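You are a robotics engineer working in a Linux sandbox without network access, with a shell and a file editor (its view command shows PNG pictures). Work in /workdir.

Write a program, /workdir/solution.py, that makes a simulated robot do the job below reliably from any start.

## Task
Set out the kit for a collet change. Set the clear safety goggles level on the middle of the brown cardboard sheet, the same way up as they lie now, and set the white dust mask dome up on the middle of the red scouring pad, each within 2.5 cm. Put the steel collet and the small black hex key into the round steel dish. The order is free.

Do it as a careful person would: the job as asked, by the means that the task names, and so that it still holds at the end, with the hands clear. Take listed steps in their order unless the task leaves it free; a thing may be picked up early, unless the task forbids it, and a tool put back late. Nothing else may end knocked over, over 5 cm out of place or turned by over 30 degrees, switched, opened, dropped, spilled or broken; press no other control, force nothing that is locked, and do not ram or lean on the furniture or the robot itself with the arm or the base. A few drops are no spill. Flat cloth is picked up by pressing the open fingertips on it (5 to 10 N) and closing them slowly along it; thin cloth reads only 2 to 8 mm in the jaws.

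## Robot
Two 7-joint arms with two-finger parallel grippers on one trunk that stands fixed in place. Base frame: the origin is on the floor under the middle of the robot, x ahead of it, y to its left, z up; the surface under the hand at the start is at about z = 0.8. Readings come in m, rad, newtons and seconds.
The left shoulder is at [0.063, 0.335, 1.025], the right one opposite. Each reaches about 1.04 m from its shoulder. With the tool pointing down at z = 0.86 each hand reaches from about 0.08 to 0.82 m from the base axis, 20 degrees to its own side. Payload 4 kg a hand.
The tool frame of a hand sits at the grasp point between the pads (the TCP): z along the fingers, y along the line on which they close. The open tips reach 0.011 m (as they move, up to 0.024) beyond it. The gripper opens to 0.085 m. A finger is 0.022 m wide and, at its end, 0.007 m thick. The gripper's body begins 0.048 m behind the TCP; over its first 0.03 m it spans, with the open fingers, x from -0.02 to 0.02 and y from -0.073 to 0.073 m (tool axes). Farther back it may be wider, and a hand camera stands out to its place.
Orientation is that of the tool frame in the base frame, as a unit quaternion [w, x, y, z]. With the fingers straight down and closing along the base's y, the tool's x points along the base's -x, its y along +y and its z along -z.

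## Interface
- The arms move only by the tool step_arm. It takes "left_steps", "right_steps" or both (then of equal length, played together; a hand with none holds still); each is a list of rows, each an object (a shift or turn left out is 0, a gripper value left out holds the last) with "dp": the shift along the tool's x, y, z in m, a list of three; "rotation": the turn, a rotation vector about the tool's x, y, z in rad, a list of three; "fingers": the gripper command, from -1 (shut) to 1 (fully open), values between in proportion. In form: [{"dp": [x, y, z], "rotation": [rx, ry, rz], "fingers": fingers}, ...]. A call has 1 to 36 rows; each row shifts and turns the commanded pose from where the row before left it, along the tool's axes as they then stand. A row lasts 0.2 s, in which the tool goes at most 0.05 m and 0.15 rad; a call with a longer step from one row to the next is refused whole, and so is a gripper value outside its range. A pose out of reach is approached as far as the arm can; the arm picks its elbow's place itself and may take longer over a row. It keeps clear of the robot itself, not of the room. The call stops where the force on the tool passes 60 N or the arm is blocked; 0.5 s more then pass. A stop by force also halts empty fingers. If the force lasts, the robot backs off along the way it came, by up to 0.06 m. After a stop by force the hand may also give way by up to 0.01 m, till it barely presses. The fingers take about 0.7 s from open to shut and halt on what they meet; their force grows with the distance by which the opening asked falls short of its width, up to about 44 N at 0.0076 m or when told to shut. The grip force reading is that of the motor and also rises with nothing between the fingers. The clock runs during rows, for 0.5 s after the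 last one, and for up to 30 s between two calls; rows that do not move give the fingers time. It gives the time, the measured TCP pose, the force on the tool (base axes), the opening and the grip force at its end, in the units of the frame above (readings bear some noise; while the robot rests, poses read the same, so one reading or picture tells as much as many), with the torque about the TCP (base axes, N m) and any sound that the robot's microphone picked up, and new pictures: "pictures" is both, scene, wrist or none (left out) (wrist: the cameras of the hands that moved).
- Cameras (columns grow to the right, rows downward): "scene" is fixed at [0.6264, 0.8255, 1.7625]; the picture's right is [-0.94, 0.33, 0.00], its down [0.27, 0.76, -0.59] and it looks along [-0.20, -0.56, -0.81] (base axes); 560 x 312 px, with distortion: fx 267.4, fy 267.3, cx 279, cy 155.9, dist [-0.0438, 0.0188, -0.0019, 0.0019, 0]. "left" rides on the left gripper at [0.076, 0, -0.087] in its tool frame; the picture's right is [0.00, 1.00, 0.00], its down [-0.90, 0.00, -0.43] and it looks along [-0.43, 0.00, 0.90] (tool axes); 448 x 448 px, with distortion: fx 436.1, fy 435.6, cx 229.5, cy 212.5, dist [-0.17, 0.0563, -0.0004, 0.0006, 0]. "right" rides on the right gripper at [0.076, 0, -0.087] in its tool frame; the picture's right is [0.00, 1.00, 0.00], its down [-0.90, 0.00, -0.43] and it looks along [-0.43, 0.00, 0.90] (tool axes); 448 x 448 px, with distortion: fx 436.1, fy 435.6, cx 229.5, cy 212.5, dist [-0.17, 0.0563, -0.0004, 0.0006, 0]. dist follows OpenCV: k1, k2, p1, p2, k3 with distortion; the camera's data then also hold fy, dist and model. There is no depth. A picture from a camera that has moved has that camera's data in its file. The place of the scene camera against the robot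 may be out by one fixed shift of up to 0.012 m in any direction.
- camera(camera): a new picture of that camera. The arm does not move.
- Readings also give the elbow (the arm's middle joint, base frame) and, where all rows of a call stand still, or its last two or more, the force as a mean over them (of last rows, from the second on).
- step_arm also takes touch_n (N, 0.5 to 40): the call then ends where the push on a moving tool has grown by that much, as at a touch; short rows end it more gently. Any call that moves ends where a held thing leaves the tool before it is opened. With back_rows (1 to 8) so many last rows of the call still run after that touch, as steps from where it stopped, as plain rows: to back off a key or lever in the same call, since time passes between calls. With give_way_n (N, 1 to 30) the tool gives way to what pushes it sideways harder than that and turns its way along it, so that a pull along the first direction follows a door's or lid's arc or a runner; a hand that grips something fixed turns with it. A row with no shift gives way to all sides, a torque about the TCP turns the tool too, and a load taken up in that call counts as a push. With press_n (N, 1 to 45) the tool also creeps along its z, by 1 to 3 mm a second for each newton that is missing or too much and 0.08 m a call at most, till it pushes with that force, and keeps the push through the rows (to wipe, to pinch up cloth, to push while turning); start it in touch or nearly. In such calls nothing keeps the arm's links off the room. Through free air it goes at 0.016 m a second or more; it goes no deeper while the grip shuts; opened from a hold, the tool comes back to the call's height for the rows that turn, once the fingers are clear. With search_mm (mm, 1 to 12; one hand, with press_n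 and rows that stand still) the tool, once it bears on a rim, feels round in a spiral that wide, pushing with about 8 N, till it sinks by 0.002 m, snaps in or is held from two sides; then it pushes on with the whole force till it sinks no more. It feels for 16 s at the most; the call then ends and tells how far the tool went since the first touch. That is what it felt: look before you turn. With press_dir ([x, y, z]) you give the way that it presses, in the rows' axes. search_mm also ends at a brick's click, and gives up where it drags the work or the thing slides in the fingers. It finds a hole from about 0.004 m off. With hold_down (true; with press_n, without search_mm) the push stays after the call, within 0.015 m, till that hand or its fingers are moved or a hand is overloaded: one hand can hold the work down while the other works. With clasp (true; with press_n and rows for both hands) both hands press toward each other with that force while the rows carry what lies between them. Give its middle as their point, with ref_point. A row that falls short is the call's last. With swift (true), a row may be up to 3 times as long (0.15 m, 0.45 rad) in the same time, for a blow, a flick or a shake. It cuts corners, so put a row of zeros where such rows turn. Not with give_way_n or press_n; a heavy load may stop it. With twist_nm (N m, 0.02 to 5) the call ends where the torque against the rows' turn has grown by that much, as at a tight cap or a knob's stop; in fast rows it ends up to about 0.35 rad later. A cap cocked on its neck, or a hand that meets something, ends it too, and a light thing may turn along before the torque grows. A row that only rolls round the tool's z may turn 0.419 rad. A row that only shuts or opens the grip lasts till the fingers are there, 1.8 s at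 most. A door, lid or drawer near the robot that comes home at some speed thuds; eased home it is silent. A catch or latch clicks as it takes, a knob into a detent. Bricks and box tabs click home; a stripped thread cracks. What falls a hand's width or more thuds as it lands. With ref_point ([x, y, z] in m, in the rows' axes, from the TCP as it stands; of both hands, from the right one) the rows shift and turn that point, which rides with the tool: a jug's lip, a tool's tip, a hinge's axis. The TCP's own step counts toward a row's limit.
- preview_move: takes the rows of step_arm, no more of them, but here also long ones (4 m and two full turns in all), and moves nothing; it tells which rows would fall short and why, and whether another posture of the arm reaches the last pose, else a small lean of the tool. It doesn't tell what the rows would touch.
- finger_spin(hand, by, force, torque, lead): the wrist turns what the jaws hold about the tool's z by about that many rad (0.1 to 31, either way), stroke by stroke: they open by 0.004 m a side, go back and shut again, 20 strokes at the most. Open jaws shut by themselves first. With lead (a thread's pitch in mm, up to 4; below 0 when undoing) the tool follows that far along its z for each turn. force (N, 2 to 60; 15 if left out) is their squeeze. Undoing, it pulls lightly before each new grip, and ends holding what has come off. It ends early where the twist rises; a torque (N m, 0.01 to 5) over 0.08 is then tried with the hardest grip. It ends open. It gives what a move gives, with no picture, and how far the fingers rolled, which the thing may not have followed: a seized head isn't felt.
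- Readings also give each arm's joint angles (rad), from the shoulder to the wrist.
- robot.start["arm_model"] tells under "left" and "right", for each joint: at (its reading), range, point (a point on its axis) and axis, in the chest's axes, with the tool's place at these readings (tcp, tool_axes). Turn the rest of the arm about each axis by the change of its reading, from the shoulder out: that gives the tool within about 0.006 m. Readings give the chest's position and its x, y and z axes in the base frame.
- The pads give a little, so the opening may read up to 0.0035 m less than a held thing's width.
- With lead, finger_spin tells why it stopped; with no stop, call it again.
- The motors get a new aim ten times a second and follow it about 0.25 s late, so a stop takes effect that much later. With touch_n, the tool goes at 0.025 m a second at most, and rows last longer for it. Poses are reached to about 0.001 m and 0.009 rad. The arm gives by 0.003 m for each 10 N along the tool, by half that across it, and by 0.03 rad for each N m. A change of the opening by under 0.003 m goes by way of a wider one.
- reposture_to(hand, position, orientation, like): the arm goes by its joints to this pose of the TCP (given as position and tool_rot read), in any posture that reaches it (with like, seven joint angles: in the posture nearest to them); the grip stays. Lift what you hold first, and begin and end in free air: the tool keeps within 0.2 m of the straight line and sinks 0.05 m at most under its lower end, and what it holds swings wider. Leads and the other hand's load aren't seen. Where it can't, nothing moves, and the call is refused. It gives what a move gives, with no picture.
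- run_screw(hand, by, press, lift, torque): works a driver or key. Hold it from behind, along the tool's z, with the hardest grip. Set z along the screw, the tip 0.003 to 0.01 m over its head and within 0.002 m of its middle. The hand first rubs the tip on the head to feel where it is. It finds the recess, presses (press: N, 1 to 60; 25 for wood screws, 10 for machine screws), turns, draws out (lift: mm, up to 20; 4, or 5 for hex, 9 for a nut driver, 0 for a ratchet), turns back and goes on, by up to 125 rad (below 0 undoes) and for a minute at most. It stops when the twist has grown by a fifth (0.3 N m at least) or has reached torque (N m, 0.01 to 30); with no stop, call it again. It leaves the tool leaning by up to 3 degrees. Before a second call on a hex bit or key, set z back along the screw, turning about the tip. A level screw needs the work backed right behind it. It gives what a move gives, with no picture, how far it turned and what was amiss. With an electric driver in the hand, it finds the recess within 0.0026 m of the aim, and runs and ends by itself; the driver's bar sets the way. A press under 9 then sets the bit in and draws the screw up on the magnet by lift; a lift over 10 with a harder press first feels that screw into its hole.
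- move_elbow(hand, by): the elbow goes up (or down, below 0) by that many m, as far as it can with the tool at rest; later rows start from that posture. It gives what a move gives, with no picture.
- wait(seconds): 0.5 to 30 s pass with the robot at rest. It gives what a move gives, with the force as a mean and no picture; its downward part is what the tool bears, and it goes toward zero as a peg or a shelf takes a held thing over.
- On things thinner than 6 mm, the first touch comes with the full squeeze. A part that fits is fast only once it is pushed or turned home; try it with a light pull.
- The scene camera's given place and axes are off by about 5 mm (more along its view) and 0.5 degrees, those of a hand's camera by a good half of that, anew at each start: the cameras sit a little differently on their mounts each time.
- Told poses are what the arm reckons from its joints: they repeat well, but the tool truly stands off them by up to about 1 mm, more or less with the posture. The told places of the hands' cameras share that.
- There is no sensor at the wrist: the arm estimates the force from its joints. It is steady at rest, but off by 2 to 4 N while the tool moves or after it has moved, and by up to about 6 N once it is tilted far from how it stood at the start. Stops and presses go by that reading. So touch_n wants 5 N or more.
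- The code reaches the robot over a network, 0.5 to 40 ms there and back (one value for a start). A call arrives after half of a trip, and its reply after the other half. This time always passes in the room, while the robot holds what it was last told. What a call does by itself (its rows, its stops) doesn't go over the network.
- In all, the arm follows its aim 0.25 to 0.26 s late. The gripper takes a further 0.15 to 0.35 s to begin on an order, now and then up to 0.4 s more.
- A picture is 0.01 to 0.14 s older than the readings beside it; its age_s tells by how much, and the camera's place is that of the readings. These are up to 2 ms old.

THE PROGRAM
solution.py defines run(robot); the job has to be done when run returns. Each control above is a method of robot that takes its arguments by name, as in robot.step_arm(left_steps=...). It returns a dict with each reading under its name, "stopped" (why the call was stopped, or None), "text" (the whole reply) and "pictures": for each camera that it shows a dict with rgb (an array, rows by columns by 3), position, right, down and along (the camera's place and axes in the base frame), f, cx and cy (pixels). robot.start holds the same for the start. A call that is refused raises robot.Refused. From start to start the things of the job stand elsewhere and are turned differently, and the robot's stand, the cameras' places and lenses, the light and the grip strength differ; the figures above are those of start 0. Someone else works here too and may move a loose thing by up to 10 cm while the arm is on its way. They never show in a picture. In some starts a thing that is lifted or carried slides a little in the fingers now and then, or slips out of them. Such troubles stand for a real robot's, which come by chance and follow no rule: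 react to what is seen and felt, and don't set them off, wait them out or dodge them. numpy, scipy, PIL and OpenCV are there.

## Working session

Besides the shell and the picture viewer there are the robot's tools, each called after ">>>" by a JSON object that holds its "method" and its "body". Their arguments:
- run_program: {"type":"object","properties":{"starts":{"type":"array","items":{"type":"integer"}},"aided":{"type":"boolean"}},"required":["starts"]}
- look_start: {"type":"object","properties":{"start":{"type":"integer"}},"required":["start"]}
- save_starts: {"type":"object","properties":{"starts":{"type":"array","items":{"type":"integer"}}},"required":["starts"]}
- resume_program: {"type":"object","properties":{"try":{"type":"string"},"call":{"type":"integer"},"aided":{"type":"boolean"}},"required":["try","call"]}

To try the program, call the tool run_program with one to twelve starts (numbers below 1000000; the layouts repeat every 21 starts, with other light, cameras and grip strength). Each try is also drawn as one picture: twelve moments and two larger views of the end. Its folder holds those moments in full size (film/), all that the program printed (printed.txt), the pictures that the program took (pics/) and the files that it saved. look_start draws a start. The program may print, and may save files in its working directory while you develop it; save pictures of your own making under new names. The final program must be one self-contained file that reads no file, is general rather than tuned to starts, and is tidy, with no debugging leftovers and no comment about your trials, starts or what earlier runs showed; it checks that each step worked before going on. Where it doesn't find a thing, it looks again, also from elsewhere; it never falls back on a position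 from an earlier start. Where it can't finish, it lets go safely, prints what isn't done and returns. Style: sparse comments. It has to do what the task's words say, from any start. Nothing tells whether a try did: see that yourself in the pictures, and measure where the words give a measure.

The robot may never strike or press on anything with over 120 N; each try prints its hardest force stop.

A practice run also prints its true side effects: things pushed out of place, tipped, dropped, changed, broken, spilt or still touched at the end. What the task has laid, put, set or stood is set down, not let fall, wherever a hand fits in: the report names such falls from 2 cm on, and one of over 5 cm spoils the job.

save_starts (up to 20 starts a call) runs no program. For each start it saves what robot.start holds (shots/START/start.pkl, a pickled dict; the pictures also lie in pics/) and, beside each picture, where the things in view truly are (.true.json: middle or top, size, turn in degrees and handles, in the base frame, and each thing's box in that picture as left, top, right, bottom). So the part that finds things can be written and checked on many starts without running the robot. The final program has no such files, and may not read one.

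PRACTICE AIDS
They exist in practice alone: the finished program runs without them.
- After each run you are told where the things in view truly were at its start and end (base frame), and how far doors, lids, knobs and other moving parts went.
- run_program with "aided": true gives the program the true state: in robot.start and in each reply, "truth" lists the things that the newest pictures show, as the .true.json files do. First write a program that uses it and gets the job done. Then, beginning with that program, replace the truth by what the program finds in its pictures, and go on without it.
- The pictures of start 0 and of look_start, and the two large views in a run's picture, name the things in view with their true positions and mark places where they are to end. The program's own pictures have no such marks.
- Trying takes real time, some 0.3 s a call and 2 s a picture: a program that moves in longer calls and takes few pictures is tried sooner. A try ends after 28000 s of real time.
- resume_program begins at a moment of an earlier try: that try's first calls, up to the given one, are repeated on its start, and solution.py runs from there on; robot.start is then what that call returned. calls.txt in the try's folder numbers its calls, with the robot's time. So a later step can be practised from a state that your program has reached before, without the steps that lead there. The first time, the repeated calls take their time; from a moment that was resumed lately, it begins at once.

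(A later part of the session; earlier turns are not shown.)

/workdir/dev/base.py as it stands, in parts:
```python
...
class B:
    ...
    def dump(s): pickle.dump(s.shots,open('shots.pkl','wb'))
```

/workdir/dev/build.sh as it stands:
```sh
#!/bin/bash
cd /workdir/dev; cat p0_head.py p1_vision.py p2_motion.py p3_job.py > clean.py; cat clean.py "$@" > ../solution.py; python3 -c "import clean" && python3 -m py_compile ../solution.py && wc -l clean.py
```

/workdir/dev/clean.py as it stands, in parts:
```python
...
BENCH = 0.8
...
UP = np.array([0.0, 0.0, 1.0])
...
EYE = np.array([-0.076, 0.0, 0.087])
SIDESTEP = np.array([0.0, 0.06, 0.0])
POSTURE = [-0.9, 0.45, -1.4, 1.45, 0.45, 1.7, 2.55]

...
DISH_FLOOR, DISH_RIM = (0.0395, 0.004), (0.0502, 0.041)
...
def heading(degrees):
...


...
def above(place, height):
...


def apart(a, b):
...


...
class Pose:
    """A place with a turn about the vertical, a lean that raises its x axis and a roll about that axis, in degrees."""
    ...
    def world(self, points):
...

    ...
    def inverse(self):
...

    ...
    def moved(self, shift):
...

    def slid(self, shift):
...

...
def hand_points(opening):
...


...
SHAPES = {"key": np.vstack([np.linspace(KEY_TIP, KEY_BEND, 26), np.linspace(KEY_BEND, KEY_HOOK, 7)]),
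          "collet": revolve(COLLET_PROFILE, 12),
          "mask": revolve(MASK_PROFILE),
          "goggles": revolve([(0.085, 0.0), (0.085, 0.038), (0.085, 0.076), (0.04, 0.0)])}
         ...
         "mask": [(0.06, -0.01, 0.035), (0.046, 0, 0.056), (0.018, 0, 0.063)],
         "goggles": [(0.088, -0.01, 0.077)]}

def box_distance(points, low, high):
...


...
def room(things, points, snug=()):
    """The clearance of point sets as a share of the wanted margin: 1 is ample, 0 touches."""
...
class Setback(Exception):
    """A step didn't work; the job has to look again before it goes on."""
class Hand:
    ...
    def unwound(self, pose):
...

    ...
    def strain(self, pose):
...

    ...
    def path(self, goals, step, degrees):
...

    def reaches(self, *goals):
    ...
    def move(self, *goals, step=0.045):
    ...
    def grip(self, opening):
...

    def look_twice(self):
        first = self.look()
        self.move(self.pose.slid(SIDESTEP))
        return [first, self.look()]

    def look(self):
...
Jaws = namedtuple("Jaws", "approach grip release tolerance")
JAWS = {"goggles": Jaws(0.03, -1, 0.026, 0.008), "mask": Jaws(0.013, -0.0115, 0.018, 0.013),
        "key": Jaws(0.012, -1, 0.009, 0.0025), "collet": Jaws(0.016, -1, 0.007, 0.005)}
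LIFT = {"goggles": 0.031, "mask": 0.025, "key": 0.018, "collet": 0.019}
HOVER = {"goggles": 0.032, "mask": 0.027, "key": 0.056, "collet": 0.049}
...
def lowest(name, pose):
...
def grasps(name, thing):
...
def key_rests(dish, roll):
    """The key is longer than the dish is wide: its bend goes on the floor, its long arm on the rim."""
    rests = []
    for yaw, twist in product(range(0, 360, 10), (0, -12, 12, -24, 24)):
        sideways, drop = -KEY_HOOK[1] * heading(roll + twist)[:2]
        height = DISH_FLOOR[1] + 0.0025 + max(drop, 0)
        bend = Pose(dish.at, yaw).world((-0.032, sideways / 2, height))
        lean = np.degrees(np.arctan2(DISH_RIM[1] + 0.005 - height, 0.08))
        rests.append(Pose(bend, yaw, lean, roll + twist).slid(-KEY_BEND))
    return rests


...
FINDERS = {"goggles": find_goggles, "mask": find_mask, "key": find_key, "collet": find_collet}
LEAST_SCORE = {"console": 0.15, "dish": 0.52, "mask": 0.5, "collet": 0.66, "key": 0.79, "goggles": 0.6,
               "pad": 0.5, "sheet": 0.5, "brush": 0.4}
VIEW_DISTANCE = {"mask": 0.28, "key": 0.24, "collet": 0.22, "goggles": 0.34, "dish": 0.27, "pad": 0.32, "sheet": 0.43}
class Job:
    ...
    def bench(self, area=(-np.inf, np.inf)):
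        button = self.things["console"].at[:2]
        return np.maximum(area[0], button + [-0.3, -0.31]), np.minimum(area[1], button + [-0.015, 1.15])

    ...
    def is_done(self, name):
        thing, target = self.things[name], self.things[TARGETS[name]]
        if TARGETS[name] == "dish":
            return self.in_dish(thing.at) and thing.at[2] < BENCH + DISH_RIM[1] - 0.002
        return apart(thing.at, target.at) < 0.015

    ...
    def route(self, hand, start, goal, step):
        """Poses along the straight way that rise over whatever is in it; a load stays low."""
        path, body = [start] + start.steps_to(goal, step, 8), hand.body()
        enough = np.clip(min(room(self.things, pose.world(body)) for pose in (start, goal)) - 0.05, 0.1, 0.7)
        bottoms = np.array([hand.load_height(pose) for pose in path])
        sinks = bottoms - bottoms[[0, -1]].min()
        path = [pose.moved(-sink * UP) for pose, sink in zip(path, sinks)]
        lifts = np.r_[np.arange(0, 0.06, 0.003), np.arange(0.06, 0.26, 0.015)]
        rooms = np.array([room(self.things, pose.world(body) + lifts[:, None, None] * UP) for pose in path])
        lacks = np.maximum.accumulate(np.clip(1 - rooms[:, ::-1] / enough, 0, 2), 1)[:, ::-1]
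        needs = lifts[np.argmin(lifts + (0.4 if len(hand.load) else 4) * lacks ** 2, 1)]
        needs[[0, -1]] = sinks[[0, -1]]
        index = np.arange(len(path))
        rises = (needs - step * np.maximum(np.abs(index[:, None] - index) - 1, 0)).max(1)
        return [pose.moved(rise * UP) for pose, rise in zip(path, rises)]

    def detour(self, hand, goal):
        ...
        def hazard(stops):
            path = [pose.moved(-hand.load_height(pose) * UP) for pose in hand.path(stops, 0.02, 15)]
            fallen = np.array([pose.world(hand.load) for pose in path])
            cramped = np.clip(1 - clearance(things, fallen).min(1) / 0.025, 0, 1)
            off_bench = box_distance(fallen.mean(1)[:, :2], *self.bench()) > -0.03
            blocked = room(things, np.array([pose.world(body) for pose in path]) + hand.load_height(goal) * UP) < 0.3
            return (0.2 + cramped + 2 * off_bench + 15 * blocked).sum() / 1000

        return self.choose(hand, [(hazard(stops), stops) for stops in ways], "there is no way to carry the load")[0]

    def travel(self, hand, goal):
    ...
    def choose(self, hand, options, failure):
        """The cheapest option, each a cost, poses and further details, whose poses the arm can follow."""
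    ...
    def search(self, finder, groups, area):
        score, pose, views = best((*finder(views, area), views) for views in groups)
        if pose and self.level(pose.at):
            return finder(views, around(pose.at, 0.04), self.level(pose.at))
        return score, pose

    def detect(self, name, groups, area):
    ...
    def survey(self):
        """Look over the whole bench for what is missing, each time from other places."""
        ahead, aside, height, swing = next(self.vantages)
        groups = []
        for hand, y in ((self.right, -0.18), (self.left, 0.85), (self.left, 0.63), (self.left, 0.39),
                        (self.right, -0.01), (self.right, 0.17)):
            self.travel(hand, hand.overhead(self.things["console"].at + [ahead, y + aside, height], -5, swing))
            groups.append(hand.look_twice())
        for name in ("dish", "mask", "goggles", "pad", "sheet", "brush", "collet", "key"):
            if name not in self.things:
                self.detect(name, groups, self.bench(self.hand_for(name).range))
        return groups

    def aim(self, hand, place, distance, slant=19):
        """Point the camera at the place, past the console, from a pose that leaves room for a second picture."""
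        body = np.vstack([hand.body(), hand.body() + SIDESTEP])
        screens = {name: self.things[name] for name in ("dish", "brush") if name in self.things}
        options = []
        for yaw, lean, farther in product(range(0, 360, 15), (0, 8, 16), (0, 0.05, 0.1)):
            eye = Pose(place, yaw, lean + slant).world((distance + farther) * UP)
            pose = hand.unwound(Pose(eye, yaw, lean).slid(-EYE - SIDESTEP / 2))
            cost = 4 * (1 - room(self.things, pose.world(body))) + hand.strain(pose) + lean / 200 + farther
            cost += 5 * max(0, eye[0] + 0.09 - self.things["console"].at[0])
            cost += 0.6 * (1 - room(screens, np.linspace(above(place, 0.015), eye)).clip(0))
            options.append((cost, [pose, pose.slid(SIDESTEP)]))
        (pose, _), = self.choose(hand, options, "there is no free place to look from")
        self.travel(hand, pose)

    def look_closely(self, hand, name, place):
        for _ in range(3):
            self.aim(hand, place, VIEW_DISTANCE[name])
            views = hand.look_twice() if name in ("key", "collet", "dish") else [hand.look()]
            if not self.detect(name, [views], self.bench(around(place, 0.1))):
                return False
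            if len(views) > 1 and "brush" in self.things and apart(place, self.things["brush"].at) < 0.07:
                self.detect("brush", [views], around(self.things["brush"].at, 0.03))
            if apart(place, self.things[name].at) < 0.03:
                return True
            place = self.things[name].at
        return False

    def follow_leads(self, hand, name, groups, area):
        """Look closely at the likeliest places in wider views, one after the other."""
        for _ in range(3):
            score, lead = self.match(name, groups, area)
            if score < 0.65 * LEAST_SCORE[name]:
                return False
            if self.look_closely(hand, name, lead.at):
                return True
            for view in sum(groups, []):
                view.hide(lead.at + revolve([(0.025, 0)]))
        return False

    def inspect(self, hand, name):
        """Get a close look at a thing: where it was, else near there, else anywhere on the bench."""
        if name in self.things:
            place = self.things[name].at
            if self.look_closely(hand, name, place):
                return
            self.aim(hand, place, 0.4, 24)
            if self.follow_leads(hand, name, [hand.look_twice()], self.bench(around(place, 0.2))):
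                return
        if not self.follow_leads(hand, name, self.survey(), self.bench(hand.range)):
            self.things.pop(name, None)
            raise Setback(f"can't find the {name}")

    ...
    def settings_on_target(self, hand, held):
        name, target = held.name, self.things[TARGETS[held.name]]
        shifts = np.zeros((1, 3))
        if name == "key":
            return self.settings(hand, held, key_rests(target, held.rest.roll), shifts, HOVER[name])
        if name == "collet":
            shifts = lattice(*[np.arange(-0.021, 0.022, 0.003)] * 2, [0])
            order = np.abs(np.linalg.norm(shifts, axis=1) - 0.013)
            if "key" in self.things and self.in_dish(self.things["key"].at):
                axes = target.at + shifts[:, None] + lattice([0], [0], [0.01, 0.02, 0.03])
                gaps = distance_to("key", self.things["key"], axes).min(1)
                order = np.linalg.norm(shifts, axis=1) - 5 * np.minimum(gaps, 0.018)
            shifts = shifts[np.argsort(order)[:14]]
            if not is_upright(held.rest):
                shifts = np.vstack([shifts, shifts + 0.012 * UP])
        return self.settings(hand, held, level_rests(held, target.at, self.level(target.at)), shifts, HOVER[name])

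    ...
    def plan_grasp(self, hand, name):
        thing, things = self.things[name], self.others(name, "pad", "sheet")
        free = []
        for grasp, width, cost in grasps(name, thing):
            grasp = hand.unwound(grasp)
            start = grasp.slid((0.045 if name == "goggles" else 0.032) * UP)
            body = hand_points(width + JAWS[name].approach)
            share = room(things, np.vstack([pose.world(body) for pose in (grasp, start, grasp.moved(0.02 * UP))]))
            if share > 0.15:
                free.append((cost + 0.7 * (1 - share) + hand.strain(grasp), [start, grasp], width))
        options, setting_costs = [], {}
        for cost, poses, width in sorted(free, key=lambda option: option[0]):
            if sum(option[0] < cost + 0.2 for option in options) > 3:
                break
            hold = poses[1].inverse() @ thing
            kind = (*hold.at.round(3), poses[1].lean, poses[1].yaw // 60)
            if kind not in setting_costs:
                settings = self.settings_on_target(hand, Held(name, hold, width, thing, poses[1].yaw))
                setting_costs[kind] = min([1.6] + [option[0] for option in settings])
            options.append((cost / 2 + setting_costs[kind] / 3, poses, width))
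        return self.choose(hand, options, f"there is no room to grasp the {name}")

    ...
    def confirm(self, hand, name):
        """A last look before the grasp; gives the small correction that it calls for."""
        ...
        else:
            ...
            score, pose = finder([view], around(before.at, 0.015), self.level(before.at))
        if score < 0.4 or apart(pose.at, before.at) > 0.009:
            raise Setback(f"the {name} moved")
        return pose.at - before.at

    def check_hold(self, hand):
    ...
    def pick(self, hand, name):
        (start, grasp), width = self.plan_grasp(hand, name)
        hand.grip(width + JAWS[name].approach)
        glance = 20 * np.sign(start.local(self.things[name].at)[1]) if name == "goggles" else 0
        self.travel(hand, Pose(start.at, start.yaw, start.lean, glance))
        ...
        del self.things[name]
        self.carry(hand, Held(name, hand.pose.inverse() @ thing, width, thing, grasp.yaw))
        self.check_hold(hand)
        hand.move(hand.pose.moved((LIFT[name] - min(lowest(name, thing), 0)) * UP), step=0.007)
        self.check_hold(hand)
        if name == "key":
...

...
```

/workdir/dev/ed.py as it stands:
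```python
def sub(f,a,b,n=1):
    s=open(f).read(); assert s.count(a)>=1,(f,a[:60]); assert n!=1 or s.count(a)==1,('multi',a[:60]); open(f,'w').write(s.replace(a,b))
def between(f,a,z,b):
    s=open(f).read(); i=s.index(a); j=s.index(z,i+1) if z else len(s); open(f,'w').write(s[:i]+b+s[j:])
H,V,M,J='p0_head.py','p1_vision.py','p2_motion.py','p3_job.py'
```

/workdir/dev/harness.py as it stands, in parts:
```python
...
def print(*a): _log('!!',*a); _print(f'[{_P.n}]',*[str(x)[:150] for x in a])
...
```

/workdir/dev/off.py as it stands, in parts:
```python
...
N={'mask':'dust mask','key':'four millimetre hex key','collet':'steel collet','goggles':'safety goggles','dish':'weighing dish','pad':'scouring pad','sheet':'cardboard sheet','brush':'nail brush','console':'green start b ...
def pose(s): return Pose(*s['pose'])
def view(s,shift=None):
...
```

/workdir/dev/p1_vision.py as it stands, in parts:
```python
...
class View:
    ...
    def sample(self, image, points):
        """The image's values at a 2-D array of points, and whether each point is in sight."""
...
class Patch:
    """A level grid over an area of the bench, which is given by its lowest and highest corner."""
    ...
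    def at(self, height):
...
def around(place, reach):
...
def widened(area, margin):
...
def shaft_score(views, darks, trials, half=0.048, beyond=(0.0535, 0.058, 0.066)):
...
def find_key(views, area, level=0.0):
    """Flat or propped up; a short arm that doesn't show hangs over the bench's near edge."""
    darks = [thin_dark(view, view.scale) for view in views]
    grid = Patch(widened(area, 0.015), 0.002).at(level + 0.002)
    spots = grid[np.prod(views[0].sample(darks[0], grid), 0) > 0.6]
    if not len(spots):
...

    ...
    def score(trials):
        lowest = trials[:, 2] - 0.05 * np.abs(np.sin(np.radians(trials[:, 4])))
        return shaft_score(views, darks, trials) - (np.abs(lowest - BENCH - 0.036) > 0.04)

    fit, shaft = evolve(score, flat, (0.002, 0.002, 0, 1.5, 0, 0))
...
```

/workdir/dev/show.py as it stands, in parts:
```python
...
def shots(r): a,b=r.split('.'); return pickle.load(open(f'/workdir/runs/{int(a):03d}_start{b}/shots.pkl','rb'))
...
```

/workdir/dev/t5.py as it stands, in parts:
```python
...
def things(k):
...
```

View /workdir/view/a.png

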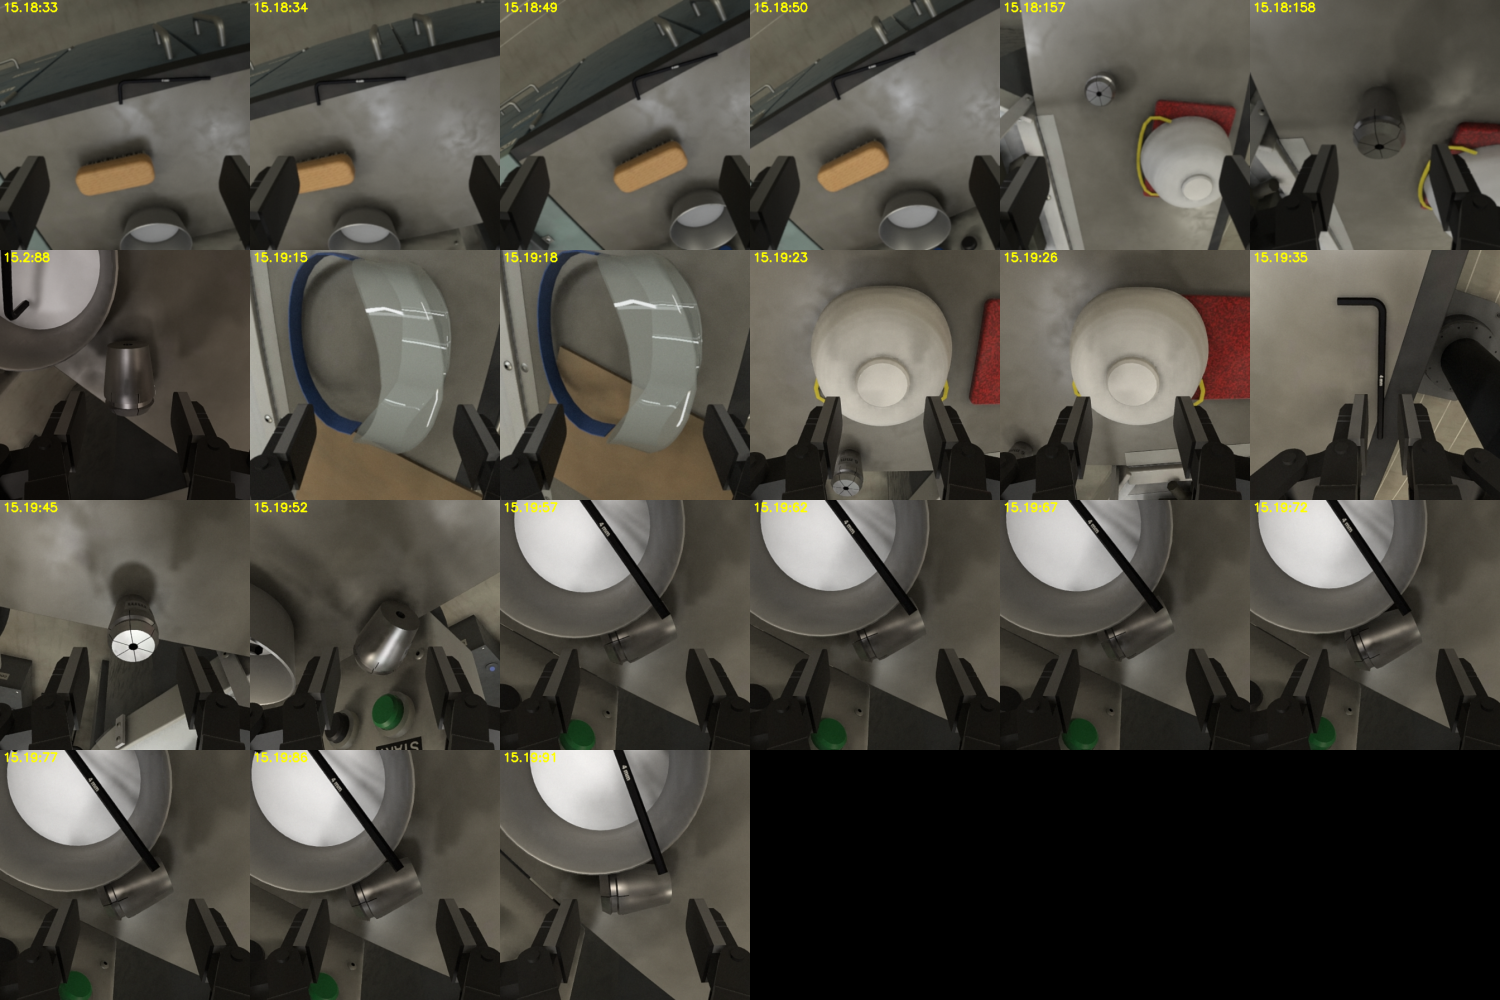

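```bash
cd /workdir/dev && grep "pick>grip" ../runs/015_start19/log.txt | tail -10 | sed -E 's/.* w /w /' | cut -c1-16 | tr '\n' ';'; cat > t13.py <<'E'
# key finder statistics on stored stereo pairs
from off import *
import os
from multiprocessing import Pool
cv2.setNumThreads(1)
_fh=clean.find_hook; hk=[0]
def fh(*a): r=_fh(*a); hk[0]=r[0]; return r
clean.find_hook=fh
def pairs(r):
    S=shots(r); seen=[]
    for i,s in enumerate(S):
        if 'look_twice' in s['where'] and i and 'look_twice' in S[i-1]['where'] and s['call']-S[i-1]['call']==2 and abs(np.linalg.norm(s['pose'][0]-S[i-1]['pose'][0])-.06)<.003 and s['side']=='right' and N['key'] in s['truth']:
            sig=np.r_[s['pose'][0],s['pose'][1]/1000,s['truth'][N['key']]['centre']]
            if any(np.abs(sig-q).max()<.01 for q in seen): continue
            seen.append(sig); yield i,S[i-1],s
def job(r):
    o=[]
    for i,a,s in pairs(r):
        T=s['truth']; b=np.array(T[N['console']]['centre'][:2]); vs=[view(a),view(s)]; t=T[N['key']]
        sc,k=find_key(vs,(b+[-.3,-.31],b+[-.015,.5])); c=np.array(t['centre'])
        P=c+np.array([[-.045],[0],[.045]])*heading(t['yaw']); vis=min(v.sample(v.light,P[None])[1].min() for v in vs)
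        e=np.linalg.norm(k.world((-0.001,-0.0118,0))-c)*1000 if k else 999
        o.append((r,i,sc,hk[0],e,vis,vs[0].eye[2]-.8,*((k.at[:2]-b).round(3) if k else (0,0)),*(k.angles.round() if k else (0,0,0)),t['tilt']))
    return o
if __name__=='__main__':
    runs=[f'{int(d[:3])}.{d[9:]}' for d in sorted(os.listdir('../runs')) if int(d[:3])>=11 and os.path.exists(f'../runs/{d}/shots.pkl')] if len(sys.argv)<2 else sys.argv[1:]
    R=sum(Pool(2).map(job,runs,1),[]); pickle.dump(R,open('/tmp/keys.pkl','wb'))
    f=lambda x:'%s:%d s%.2f h%.2f e%.0f v%d z%.2f (%.3f,%.3f) y%d l%d r%d tilt%d'%x
    print(len(R),'FALSE'); [print(f(x)) for x in sorted([x for x in R if x[4]>35],key=lambda x:-x[2])[:22]]
    print('TRUE',sum(x[5]>0 for x in R)); [print(f(x)) for x in sorted([x for x in R if x[5]>0],key=lambda x:x[2]*(x[4]<=35))[:30]]
    print('BADPOSE'); [print(f(x)) for x in R if 9<x[4]<=35 and x[2]>.7]
E
time python3 t13.py
```

```text
w 0.0584 0.1 F [;w 0.0485 29.7 F ;w 0.0584 0.0 F [;w 0.0479 29.8 F ;w 0.0584 0.0 F [;w 0.0479 29.3 F ;w 0.0584 0.1 F [;w 0.0479 29.3 F ;w 0.0581 0.0 F [;w 0.0419 29.6 F ;530 FALSE
11.4:112 s0.94 h0.47 e41 v1 z0.40 (-0.040,-0.135) y355 l0 r180 tilt30
15.20:91 s0.93 h0.52 e41 v0 z0.28 (-0.046,-0.037) y251 l0 r180 tilt156
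14.7:473 s0.92 h0.95 e72 v1 z0.22 (-0.098,-0.069) y524 l0 r0 tilt47
14.7:100 s0.92 h0.93 e58 v1 z0.21 (-0.070,-0.067) y194 l0 r0 tilt47
14.7:102 s0.91 h0.94 e59 v1 z0.22 (-0.070,-0.067) y193 l0 r0 tilt47
14.7:467 s0.91 h0.93 e58 v1 z0.23 (-0.069,-0.067) y194 l0 r0 tilt47
14.7:104 s0.90 h0.53 e293 v0 z0.39 (-0.247,-0.288) y195 l-35 r-69 tilt47
14.7:114 s0.90 h0.90 e58 v1 z0.39 (-0.069,-0.066) y193 l0 r0 tilt47
14.7:86 s0.89 h0.90 e58 v0 z0.36 (-0.069,-0.066) y194 l0 r0 tilt47
14.7:118 s0.89 h0.87 e58 v0 z0.36 (-0.068,-0.066) y193 l0 r0 tilt47
14.7:112 s0.88 h0.92 e59 v1 z0.39 (-0.070,-0.066) y193 l0 r0 tilt47
14.7:234 s0.88 h0.93 e59 v1 z0.27 (-0.070,-0.067) y193 l0 r0 tilt47
14.7:78 s0.86 h0.89 e59 v1 z0.36 (-0.070,-0.067) y194 l0 r0 tilt47
14.7:134 s0.84 h0.84 e59 v1 z0.41 (-0.069,-0.065) y194 l0 r0 tilt47
14.7:96 s0.84 h0.86 e59 v1 z0.38 (-0.070,-0.067) y193 l0 r0 tilt47
14.7:72 s0.84 h0.77 e58 v0 z0.25 (-0.069,-0.067) y194 l0 r0 tilt47
15.20:95 s0.84 h0.63 e44 v0 z0.22 (-0.042,-0.037) y249 l0 r180 tilt156
14.7:465 s0.83 h0.82 e59 v1 z0.40 (-0.070,-0.067) y194 l0 r0 tilt47
13.9:38 s0.83 h0.71 e470 v0 z0.23 (-0.015,0.325) y277 l0 r0 tilt24
14.7:70 s0.82 h0.89 e59 v1 z0.36 (-0.071,-0.067) y194 l0 r0 tilt47
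14.7:258 s0.81 h0.97 e59 v0 z0.25 (-0.070,-0.066) y194 l0 r0 tilt47
14.7:403 s0.81 h0.70 e417 v0 z0.23 (-0.014,0.324) y278 l0 r180 tilt47
TRUE 310
11.4:112 s0.94 h0.47 e41 v1 z0.40 (-0.040,-0.135) y355 l0 r180 tilt30
11.4:122 s0.76 h0.60 e86 v1 z0.40 (-0.119,-0.088) y82 l38 r48 tilt30
11.6:38 s0.53 h0.23 e148 v1 z0.39 (-0.168,-0.136) y71 l25 r90 tilt26
13.15:2 s0.75 h0.09 e136 v1 z0.41 (-0.240,-0.296) y-1 l0 r90 tilt0
14.14:103 s0.79 h0.44 e38 v1 z0.41 (-0.096,-0.107) y447 l0 r90 tilt26
14.7:70 s0.82 h0.89 e59 v1 z0.36 (-0.071,-0.067) y194 l0 r0 tilt47
14.7:78 s0.86 h0.89 e59 v1 z0.36 (-0.070,-0.067) y194 l0 r0 tilt47
14.7:96 s0.84 h0.86 e59 v1 z0.38 (-0.070,-0.067) y193 l0 r0 tilt47
14.7:100 s0.92 h0.93 e58 v1 z0.21 (-0.070,-0.067) y194 l0 r0 tilt47
14.7:102 s0.91 h0.94 e59 v1 z0.22 (-0.070,-0.067) y193 l0 r0 tilt47
14.7:112 s0.88 h0.92 e59 v1 z0.39 (-0.070,-0.066) y193 l0 r0 tilt47
14.7:114 s0.90 h0.90 e58 v1 z0.39 (-0.069,-0.066) y193 l0 r0 tilt47
14.7:126 s0.65 h0.00 e295 v1 z0.41 (-0.240,-0.296) y-1 l0 r90 tilt47
14.7:134 s0.84 h0.84 e59 v1 z0.41 (-0.069,-0.065) y194 l0 r0 tilt47
14.7:234 s0.88 h0.93 e59 v1 z0.27 (-0.070,-0.067) y193 l0 r0 tilt47
14.7:465 s0.83 h0.82 e59 v1 z0.40 (-0.070,-0.067) y194 l0 r0 tilt47
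14.7:467 s0.91 h0.93 e58 v1 z0.23 (-0.069,-0.067) y194 l0 r0 tilt47
14.7:473 s0.92 h0.95 e72 v1 z0.22 (-0.098,-0.069) y524 l0 r0 tilt47
15.18:36 s0.73 h0.60 e335 v1 z0.40 (-0.018,-0.274) y153 l26 r99 tilt0
15.18:38 s0.78 h0.83 e50 v1 z0.36 (-0.285,-0.070) y68 l61 r3 tilt0
15.18:10 s0.63 h0.41 e18 v1 z0.41 (-0.287,-0.049) y78 l0 r90 tilt0
15.18:34 s0.63 h0.35 e24 v1 z0.26 (-0.293,-0.043) y70 l-22 r90 tilt0
15.18:50 s0.65 h0.85 e2 v1 z0.27 (-0.286,-0.046) y77 l0 r0 tilt0
11.4:105 s0.67 h0.88 e11 v1 z0.31 (-0.063,-0.135) y-6 l41 r3 tilt30
15.18:90 s0.68 h0.89 e2 v1 z0.22 (-0.286,-0.047) y77 l0 r0 tilt0
15.18:54 s0.70 h0.95 e3 v1 z0.25 (-0.285,-0.046) y78 l0 r0 tilt0
13.15:61 s0.71 h0.22 e27 v1 z0.25 (-0.074,-0.187) y287 l-49 r90 tilt156
15.18:66 s0.71 h0.69 e6 v1 z0.39 (-0.282,-0.045) y79 l0 r0 tilt0
15.18:112 s0.71 h0.88 e1 v1 z0.22 (-0.285,-0.047) y78 l0 r0 tilt0
13.15:59 s0.72 h0.24 e26 v1 z0.23 (-0.075,-0.188) y-67 l-54 r90 tilt156
BADPOSE
11.4:56 s0.77 h0.55 e17 v0 z0.23 (-0.053,-0.119) y-24 l11 r264 tilt24
11.4:74 s0.82 h0.36 e21 v1 z0.41 (-0.060,-0.117) y-20 l22 r90 tilt24
11.4:77 s0.85 h0.40 e19 v1 z0.37 (-0.060,-0.116) y-20 l19 r90 tilt24
11.4:99 s0.80 h0.86 e12 v1 z0.30 (-0.063,-0.135) y-5 l40 r3 tilt30
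13.11:59 s0.83 h0.60 e33 v1 z0.23 (-0.113,-0.170) y85 l39 r63 tilt25
13.15:34 s0.84 h0.41 e19 v0 z0.30 (-0.172,-0.148) y337 l0 r90 tilt180
13.15:59 s0.72 h0.24 e26 v1 z0.23 (-0.075,-0.188) y-67 l-54 r90 tilt156
13.15:61 s0.71 h0.22 e27 v1 z0.25 (-0.074,-0.187) y287 l-49 r90 tilt156
14.12:62 s0.78 h0.37 e18 v1 z0.25 (-0.156,-0.096) y78 l0 r90 tilt0
14.12:90 s0.87 h0.78 e14 v0 z0.23 (-0.042,-0.081) y461 l0 r180 tilt93
14.5:168 s0.95 h0.47 e23 v0 z0.21 (-0.155,-0.125) y89 l0 r0 tilt0
14.7:37 s0.82 h0.58 e10 v0 z0.25 (-0.140,-0.153) y503 l0 r180 tilt89
14.8:70 s0.71 h0.66 e31 v0 z0.23 (-0.052,-0.115) y453 l0 r180 tilt25
15.16:48 s0.84 h0.37 e18 v1 z0.25 (-0.246,0.027) y90 l0 r90 tilt0
15.18:151 s0.75 h0.27 e20 v1 z0.26 (-0.064,-0.088) y62 l18 r90 tilt25
15.18:191 s0.93 h0.66 e12 v1 z0.24 (-0.056,-0.088) y53 l11 r0 tilt25
15.19:49 s0.85 h0.94 e14 v0 z0.23 (-0.100,-0.047) y67 l20 r-6 tilt24
15.19:54 s0.91 h0.83 e27 v1 z0.25 (-0.100,-0.047) y64 l0 r0 tilt24
15.19:59 s0.90 h0.80 e27 v1 z0.25 (-0.100,-0.048) y63 l0 r0 tilt24
15.19:95 s0.80 h0.36 e18 v1 z0.26 (-0.116,-0.058) y68 l21 r90 tilt26
15.19:97 s0.75 h0.33 e19 v1 z0.27 (-0.117,-0.058) y67 l24 r90 tilt26
15.19:99 s0.77 h0.30 e20 v1 z0.25 (-0.116,-0.056) y67 l18 r90 tilt26
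15.19:101 s0.77 h0.27 e20 v1 z0.24 (-0.115,-0.057) y68 l23 r90 tilt26
15.19:103 s0.91 h0.45 e10 v1 z0.39 (-0.117,-0.058) y68 l30 r-54 tilt26
15.19:105 s0.75 h0.27 e18 v1 z0.25 (-0.116,-0.058) y69 l20 r90 tilt26
15.19:115 s0.90 h0.79 e10 v0 z0.36 (-0.115,-0.059) y69 l26 r-63 tilt26
15.19:119 s0.95 h0.61 e12 v1 z0.25 (-0.115,-0.059) y69 l29 r-69 tilt26
15.2:45 s0.75 h0.30 e28 v0 z0.26 (-0.176,-0.168) y83 l44 r90 tilt0
15.2:87 s0.95 h0.65 e13 v0 z0.23 (-0.073,-0.015) y211 l8 r84 tilt92
15.2:97 s0.73 h0.70 e32 v0 z0.27 (-0.062,-0.038) y223 l0 r0 tilt92
15.20:40 s0.94 h0.58 e9 v1 z0.29 (-0.134,-0.008) y123 l-18 r45 tilt55
15.20:87 s0.87 h0.35 e28 v0 z0.26 (-0.050,-0.041) y71 l9 r90 tilt156
15.7:50 s0.93 h0.66 e12 v1 z0.24 (-0.091,-0.234) y211 l26 r0 tilt25
15.7:52 s0.94 h0.62 e18 v1 z0.23 (-0.095,-0.233) y211 l26 r3 tilt25
15.7:94 s0.86 h0.53 e10 v0 z0.23 (-0.185,-0.174) y233 l31 r27 tilt24
real	2m50.918s
user	5m13.938s
sys	0m4.220s
```

```bash
cd /workdir/dev && cat > e6.py <<'E'
from ed import *
sub(J,"button + [-0.3, -0.31]), np.minimum(area[1], button + [-0.015, 1.15])","button + [-0.3, -0.28]), np.minimum(area[1], button + [-0.024, 1.15])")
sub(V,'''    grid = Patch(widened(area, 0.015), 0.002).at(level + 0.002)
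''','''    grid = Patch(area, 0.002).at(level + 0.002)
''')
sub(V,'''        return shaft_score(views, darks, trials) - (np.abs(lowest - BENCH - 0.036) > 0.04)
''','''        astray = (np.abs(lowest - BENCH - 0.022) > 0.026) | (box_distance(trials[:, :2], *area) > 0)
        return shaft_score(views, darks, trials) - astray
''')
sub(J,"around(pose.at, 0.04), self.level","around(pose.at, 0.05), self.level")
sub('t13.py','(b+[-.3,-.31],b+[-.015,.5])','(b+[-.3,-.28],b+[-.024,.5])')
between('t13.py',"    print(len(R),'FALSE')",None,'''    R=[x for x in R if x[0]!='14.7']
    print(len(R),'FALSE'); [print(f(x)) for x in sorted([x for x in R if x[4]>70],key=lambda x:-x[2]-.15*x[3])[:12]]
    print('TRUE',sum(x[5]>0 for x in R)); [print(f(x)) for x in sorted([x for x in R if x[5]>0 and x[6]<.33],key=lambda x:(x[2]+.15*x[3])*(x[4]<=70))[:26]]
''')
E
python3 e6.py && ./build.sh && python3 t13.py; grep -n "find_key" ../runs/015_start18/log.txt | awk '$4>0.78' | head -3 | cut -c1-150;  ./lg.sh 15.18 372 384 120 | grep pic
```

```text
1201 clean.py
473 FALSE
11.4:122 s0.76 h0.55 e81 v1 z0.40 (-0.118,-0.094) y82 l37 r51 tilt30
15.7:71 s0.71 h0.56 e106 v0 z0.25 (-0.189,-0.201) y36 l48 r45 tilt0
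14.5:235 s0.69 h0.57 e128 v0 z0.31 (-0.044,-0.137) y144 l42 r207 tilt0
14.5:197 s0.66 h0.69 e130 v0 z0.32 (-0.042,-0.138) y144 l42 r210 tilt0
15.18:114 s0.65 h0.64 e559 v0 z0.19 (-0.048,0.456) y77 l-25 r225 tilt0
11.3:2 s0.59 h0.69 e173 v0 z0.41 (-0.183,-0.101) y175 l58 r60 tilt90
13.10:25 s0.62 h0.46 e111 v0 z0.25 (-0.296,0.018) y93 l0 r180 tilt0
15.7:66 s0.62 h0.34 e106 v0 z0.25 (-0.184,-0.201) y33 l50 r90 tilt0
14.14:36 s0.54 h0.81 e72 v0 z0.30 (-0.210,-0.166) y-14 l49 r117 tilt0
14.5:177 s0.58 h0.45 e124 v0 z0.27 (-0.041,-0.141) y-40 l-46 r90 tilt0
11.4:87 s0.51 h0.77 e346 v0 z0.37 (-0.299,0.134) y256 l-52 r-90 tilt24
15.18:172 s0.53 h0.49 e382 v0 z0.26 (-0.152,0.273) y267 l42 r45 tilt25
TRUE 288
15.18:34 s0.63 h0.35 e24 v1 z0.26 (-0.293,-0.043) y70 l-22 r90 tilt0
13.15:61 s0.71 h0.23 e28 v1 z0.25 (-0.074,-0.187) y288 l-50 r90 tilt156
13.15:59 s0.72 h0.25 e27 v1 z0.23 (-0.075,-0.187) y292 l-52 r90 tilt156
13.11:59 s0.71 h0.33 e31 v1 z0.23 (-0.103,-0.191) y80 l32 r90 tilt25
15.18:50 s0.65 h0.86 e2 v1 z0.27 (-0.286,-0.046) y77 l0 r0 tilt0
15.18:151 s0.75 h0.27 e19 v1 z0.26 (-0.064,-0.088) y62 l18 r90 tilt25
15.19:105 s0.75 h0.27 e18 v1 z0.25 (-0.116,-0.058) y69 l20 r90 tilt26
11.4:105 s0.67 h0.87 e11 v1 z0.31 (-0.063,-0.135) y-6 l41 r3 tilt30
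15.19:101 s0.77 h0.23 e21 v1 z0.24 (-0.115,-0.057) y68 l23 r90 tilt26
15.19:97 s0.75 h0.33 e19 v1 z0.27 (-0.117,-0.058) y67 l24 r90 tilt26
15.19:99 s0.77 h0.28 e20 v1 z0.25 (-0.116,-0.056) y68 l18 r90 tilt26
15.18:90 s0.68 h0.89 e2 v1 z0.22 (-0.286,-0.047) y77 l0 r0 tilt0
14.12:62 s0.79 h0.32 e18 v1 z0.25 (-0.156,-0.096) y78 l0 r90 tilt0
13.15:55 s0.75 h0.61 e5 v1 z0.22 (-0.072,-0.198) y90 l21 r183 tilt156
15.18:54 s0.70 h0.95 e3 v1 z0.25 (-0.285,-0.046) y78 l0 r0 tilt0
15.18:112 s0.71 h0.88 e1 v1 z0.22 (-0.285,-0.047) y78 l0 r0 tilt0
15.19:95 s0.80 h0.37 e17 v1 z0.26 (-0.116,-0.058) y68 l21 r90 tilt26
15.18:74 s0.76 h0.71 e2 v1 z0.22 (-0.285,-0.050) y78 l0 r0 tilt0
15.16:48 s0.84 h0.37 e18 v1 z0.25 (-0.246,0.027) y90 l0 r90 tilt0
11.3:30 s0.86 h0.41 e1 v1 z0.23 (-0.247,0.064) y352 l0 r90 tilt90
14.12:119 s0.88 h0.30 e7 v1 z0.21 (-0.054,-0.084) y-88 l17 r90 tilt93
11.4:99 s0.80 h0.86 e11 v1 z0.30 (-0.063,-0.135) y-5 l40 r3 tilt30
13.10:44 s0.79 h0.95 e3 v1 z0.23 (-0.232,0.102) y-80 l25 r0 tilt24
13.10:42 s0.81 h0.86 e7 v1 z0.25 (-0.229,0.100) y-78 l21 r-6 tilt24
14.12:123 s0.87 h0.43 e5 v1 z0.25 (-0.054,-0.084) y-89 l18 r90 tilt93
11.3:36 s0.90 h0.41 e1 v1 z0.26 (-0.121,-0.071) y-20 l11 r90 tilt89
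55:    find_key key 0.80 (([ 0.398, -0.339,  0.835]), ([ 79.,  38., -21.])) ERR [-3.7 -7.4 36.1] 0.5 
393:    find_key key 0.79 (([ 0.399, -0.333,  0.802]), ([78.,  0.,  0.])) ERR [-1.3  0.3  0. ] 0.4 
399:    find_key key 0.79 (([ 0.399, -0.333,  0.802]), ([78.,  0.,  0.])) ERR [-1.3  0.3  0. ] 0.4 
372 pic#132  find_key key .66 [.463 -.586 .802][3. . 90] ERR [50.2 -249 -11.8] -75.1 
375 pic#133 377 pic#134  find_key key .87 [.4  -.336 .802][79. . 0] ERR [-.9 -2 0] .7 
379 t441 r pick>grip 1 [.3758 -.339 .9412] [105 -0 0] w .0156 .0 F [-3.0 -.8 1.4] 
380 t443 r pick>travel 6 [.4005 -.3309 .8566] [79 0 0] w .0156 .0 F [-2.4 .1 .1] 
381 pic#135  follow_key key .91 [.399 -.336 .802][79. . 0] ERR [-1.6 -1.8 0] .7 
382 t443 r pick 1 [.4007 -.33 .8569] [79 -0 -0] w .0156 .0 F [-1.3 -.6 .7] 
383 t446 r pick>feel 11 [.3996 -.3308 .824] [79 0 -0] w .0156 .1 F [-1.0 .6 2.8]  11 TOUCH
384 t447 r pick 1 [.3995 -.3307 .824] [79 0 -0] w .0156 .0 F [-1.2 1.0 3.2] 
```

```bash
cd /workdir/dev && cat > e7.py <<'E'
from ed import *
sub(V,"        return shaft_score(views, darks, trials) - astray\n","        return shaft_score(views, darks, trials) - astray - 0.003 * np.maximum(np.abs(trials[:, 4]) - 30, 0)\n")
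sub(J,'"key": 0.79,','"key": 0.73,')
sub(H,'SIDESTEP = np.array([0.0, 0.06, 0.0])\n','SIDESTEP = 0.06\n')
sub(M,'''    def look_twice(self):
        first = self.look()
        self.move(self.pose.slid(SIDESTEP))
''','''    def look_twice(self, sidestep):
        first = self.look()
        self.move(self.pose.moved(sidestep))
''')
sub(J,'groups.append(hand.look_twice())','groups.append(hand.look_twice(SIDESTEP * hand.pose.axes[:, 1]))')
between(J,'    def aim(','    def follow_leads','''    def view(self, hand, thing, distance, slant=19, twice=True):
        """Pictures of a thing from over the bench; the step between them goes across it, to show its height."""
        sidestep = SIDESTEP * heading(thing.yaw + 90) * twice
        screens = {name: self.things[name] for name in ("dish", "brush") if name in self.things}
        body, middle = hand.body(), self.things["console"].at[0] - 0.175
        options = []
        for yaw, lean, farther in product(range(0, 360, 15), (0, 8, 16), (0, 0.05, 0.1)):
            eye = Pose(thing.at, yaw, lean + slant).world((distance + farther) * UP)
            pose = hand.unwound(Pose(eye - sidestep / 2, yaw, lean).slid(-EYE))
            swept = np.vstack([pose.world(body), pose.world(body) + sidestep])
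            cost = 4 * (1 - room(self.things, swept)) + hand.strain(pose) + lean / 200 + farther
            cost += 5 * max(0, abs(eye[0] - middle) - 0.085)
            cost += 0.6 * (1 - room(screens, np.linspace(above(thing.at, 0.015), eye)).clip(0))
            options.append((cost, [pose, pose.moved(sidestep)]))
        (pose, _), = self.choose(hand, options, "there is no free place to look from")
        self.travel(hand, pose)
        return hand.look_twice(sidestep) if twice else [hand.look()]

    def look_closely(self, hand, name, guess):
        small = name in ("key", "collet")
        for _ in range(3):
            views = self.view(hand, guess, VIEW_DISTANCE[name], twice=small or name == "dish")
            if not self.detect(name, [views], self.bench(around(guess.at, 0.1))):
                return False
            if small and "brush" in self.things and apart(guess.at, self.things["brush"].at) < 0.07:
                self.detect("brush", [views], around(self.things["brush"].at, 0.03))
            thing = self.things[name]
            askew = name == "key" and abs(heading(guess.yaw) @ heading(thing.yaw)) < 0.6
            if apart(guess.at, thing.at) < 0.03 and not askew:
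                return True
            guess = thing
        return False

''')
sub(J,'self.look_closely(hand, name, lead.at)','self.look_closely(hand, name, lead)')
between(J,'            place = self.things[name].at\n            if self.look_closely','        if not self.follow_leads','''            last = self.things[name]
            if self.look_closely(hand, name, last):
                return
            if self.follow_leads(hand, name, [self.view(hand, last, 0.4, 24)], self.bench(around(last.at, 0.2))):
                return
''')
# ---- routes
sub(M,'''         "goggles": [(0.088, -0.01, 0.077)]}''','''         "goggles": [(0.088, -0.01, 0.077)],
         "hollow": [(DISH_FLOOR[0], -0.01, DISH_RIM[1])]}''')
sub(J,'''        enough = np.clip(min(room(self.things, pose.world(body)) for pose in (start, goal)) - 0.05, 0.1, 0.7)
''','''        things = dict(self.things, hollow=self.things["dish"]) if "dish" in self.things else self.things
        enough = np.clip(min(room(things, pose.world(body)) for pose in (start, goal)) - 0.05, 0.1, 0.7)
''')
sub(J,"np.array([room(self.things, pose.world(body) + lifts","np.array([room(things, pose.world(body) + lifts")
sub(J,'''.sum() / 1000

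        return self.choose(hand, [(hazard(stops), stops) for stops in ways], "there is no way to carry the load")[0]
''','''.sum()

        return next((stops for stops in sorted(ways, key=hazard) if hand.reaches(*stops)), [goal])
''')
sub(J,'''        hand.move(hand.pose.moved((LIFT[name] - min(lowest(name, thing), 0)) * UP), step=0.007)
''','''        bottom = lowest(name, thing)
        height = max(LIFT[name] + max(bottom, 0), HOVER[name] * any(map(self.in_dish, thing.world(SHAPES[name]))))
        hand.move(hand.pose.moved((height - bottom) * UP), step=0.007)
''')
sub(J,"thing.at[2] < BENCH + DISH_RIM[1] - 0.002","lowest(name, thing) < 0.028")
sub(J,'''        if score < 0.4 or apart(pose.at, before.at) > 0.009:
            raise Setback(f"the {name} moved")
        return pose.at - before.at
''','''        if score > 0.4 and apart(pose.at, before.at) < (0.005 if name == "collet" else 0.009):
            return pose.at - before.at
        if name != "collet":
            raise Setback(f"the {name} moved")
        return np.zeros(3)  # Mirroring the dark hand, the collet may not show; the fingers will tell.
''')
sub(J,'Jaws(0.016, -1, 0.007, 0.005)','Jaws(0.016, -1, 0.007, 0.009)')
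sub(J,'''hand.pose.inverse() @ thing, width, thing, grasp.yaw))
        self.check_hold(hand)
''','''hand.pose.inverse() @ thing, width, thing, grasp.yaw))
        self.check_hold(hand)
        self.held = self.held._replace(width=max(width, round(hand.opening, 3)))
''')
sub(J,"world((-0.032, sideways / 2, height))","world((-0.032, np.copysign(0.013, sideways), height))")
sub(J,"shifts = np.vstack([shifts, shifts + 0.012 * UP])","shifts = np.vstack([shifts + height * UP for height in (0, 0.01, 0.018, 0.028)])")
between(J,'        for grasp, width, cost in grasps(name, thing):','        options, setting_costs','''        for grasp, width, cost in grasps(name, thing):
            grasp = hand.unwound(grasp)
            start = grasp.slid((0.045 if name == "goggles" else 0.032) * UP)
            for slack in (1, 0.5):
                opening = width + slack * JAWS[name].approach
                swept = [pose.world(hand_points(opening)) for pose in (grasp, start, grasp.moved(0.02 * UP))]
                share = room(things, np.vstack(swept))
                if share > 0.15:
                    cost += 0.7 * (2 - share - slack) + hand.strain(grasp)
                    free.append((cost, [start, grasp], width, opening))
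                    break
''')
sub(J,'for cost, poses, width in sorted(free','for cost, poses, width, opening in sorted(free')
sub(J,'/ 3, poses, width))','/ 3, poses, width, opening))')
sub(J,'''        (start, grasp), width = self.plan_grasp(hand, name)
        hand.grip(width + JAWS[name].approach)
''','''        (start, grasp), width, opening = self.plan_grasp(hand, name)
        hand.grip(opening)
''')
E
python3 e7.py && ./build.sh harness.py x3.py && python3 t10.py 2 7 18
```

```text
1216 clean.pyTraceback (most recent call last):
  File "/workdir/dev/t10.py", line 32, in <module>
    try: path,hs,end,ns,t=carry(j,n)
                          ~~~~~^^^^^
  File "/workdir/dev/t10.py", line 8, in carry
    (st,g),w=j.plan_grasp(h,n); th=j.things.pop(n); held=Held(n,g.inverse()@th,w,th,g.yaw); j.carry(h,held); h.pose=g.moved((LIFT[n]-min(lowest(n,th),0))*UP)
    ^^^^^^^^
ValueError: too many values to unpack (expected 2)
```

```bash
cd /workdir/dev && sed -i 's/(st,g),w=j.plan_grasp/(st,g),w,_=j.plan_grasp/' t10.py && python3 t10.py 2 7 18
```

```text
2 g n17 h32 t0.6 | m n14 h27 t0.6 | k n12 h56 t0.1 none 0 odd 5/25 | c n15 h52 t0.3 none 0 odd 1/24
7 g n14 h32 t0.4 | m n10 h27 t0.4 | k n19 h56 t0.2 none 0 odd 0/24 | c n8 h52 t0.2 none 9 odd 3/21
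18 g n20 h32 t0.4 | m n10 h27 t0.3 | k n13 h56 t0.1 none 0 odd 1/25 | c* n56 h52 t0.3 none 0 odd 4/30
```

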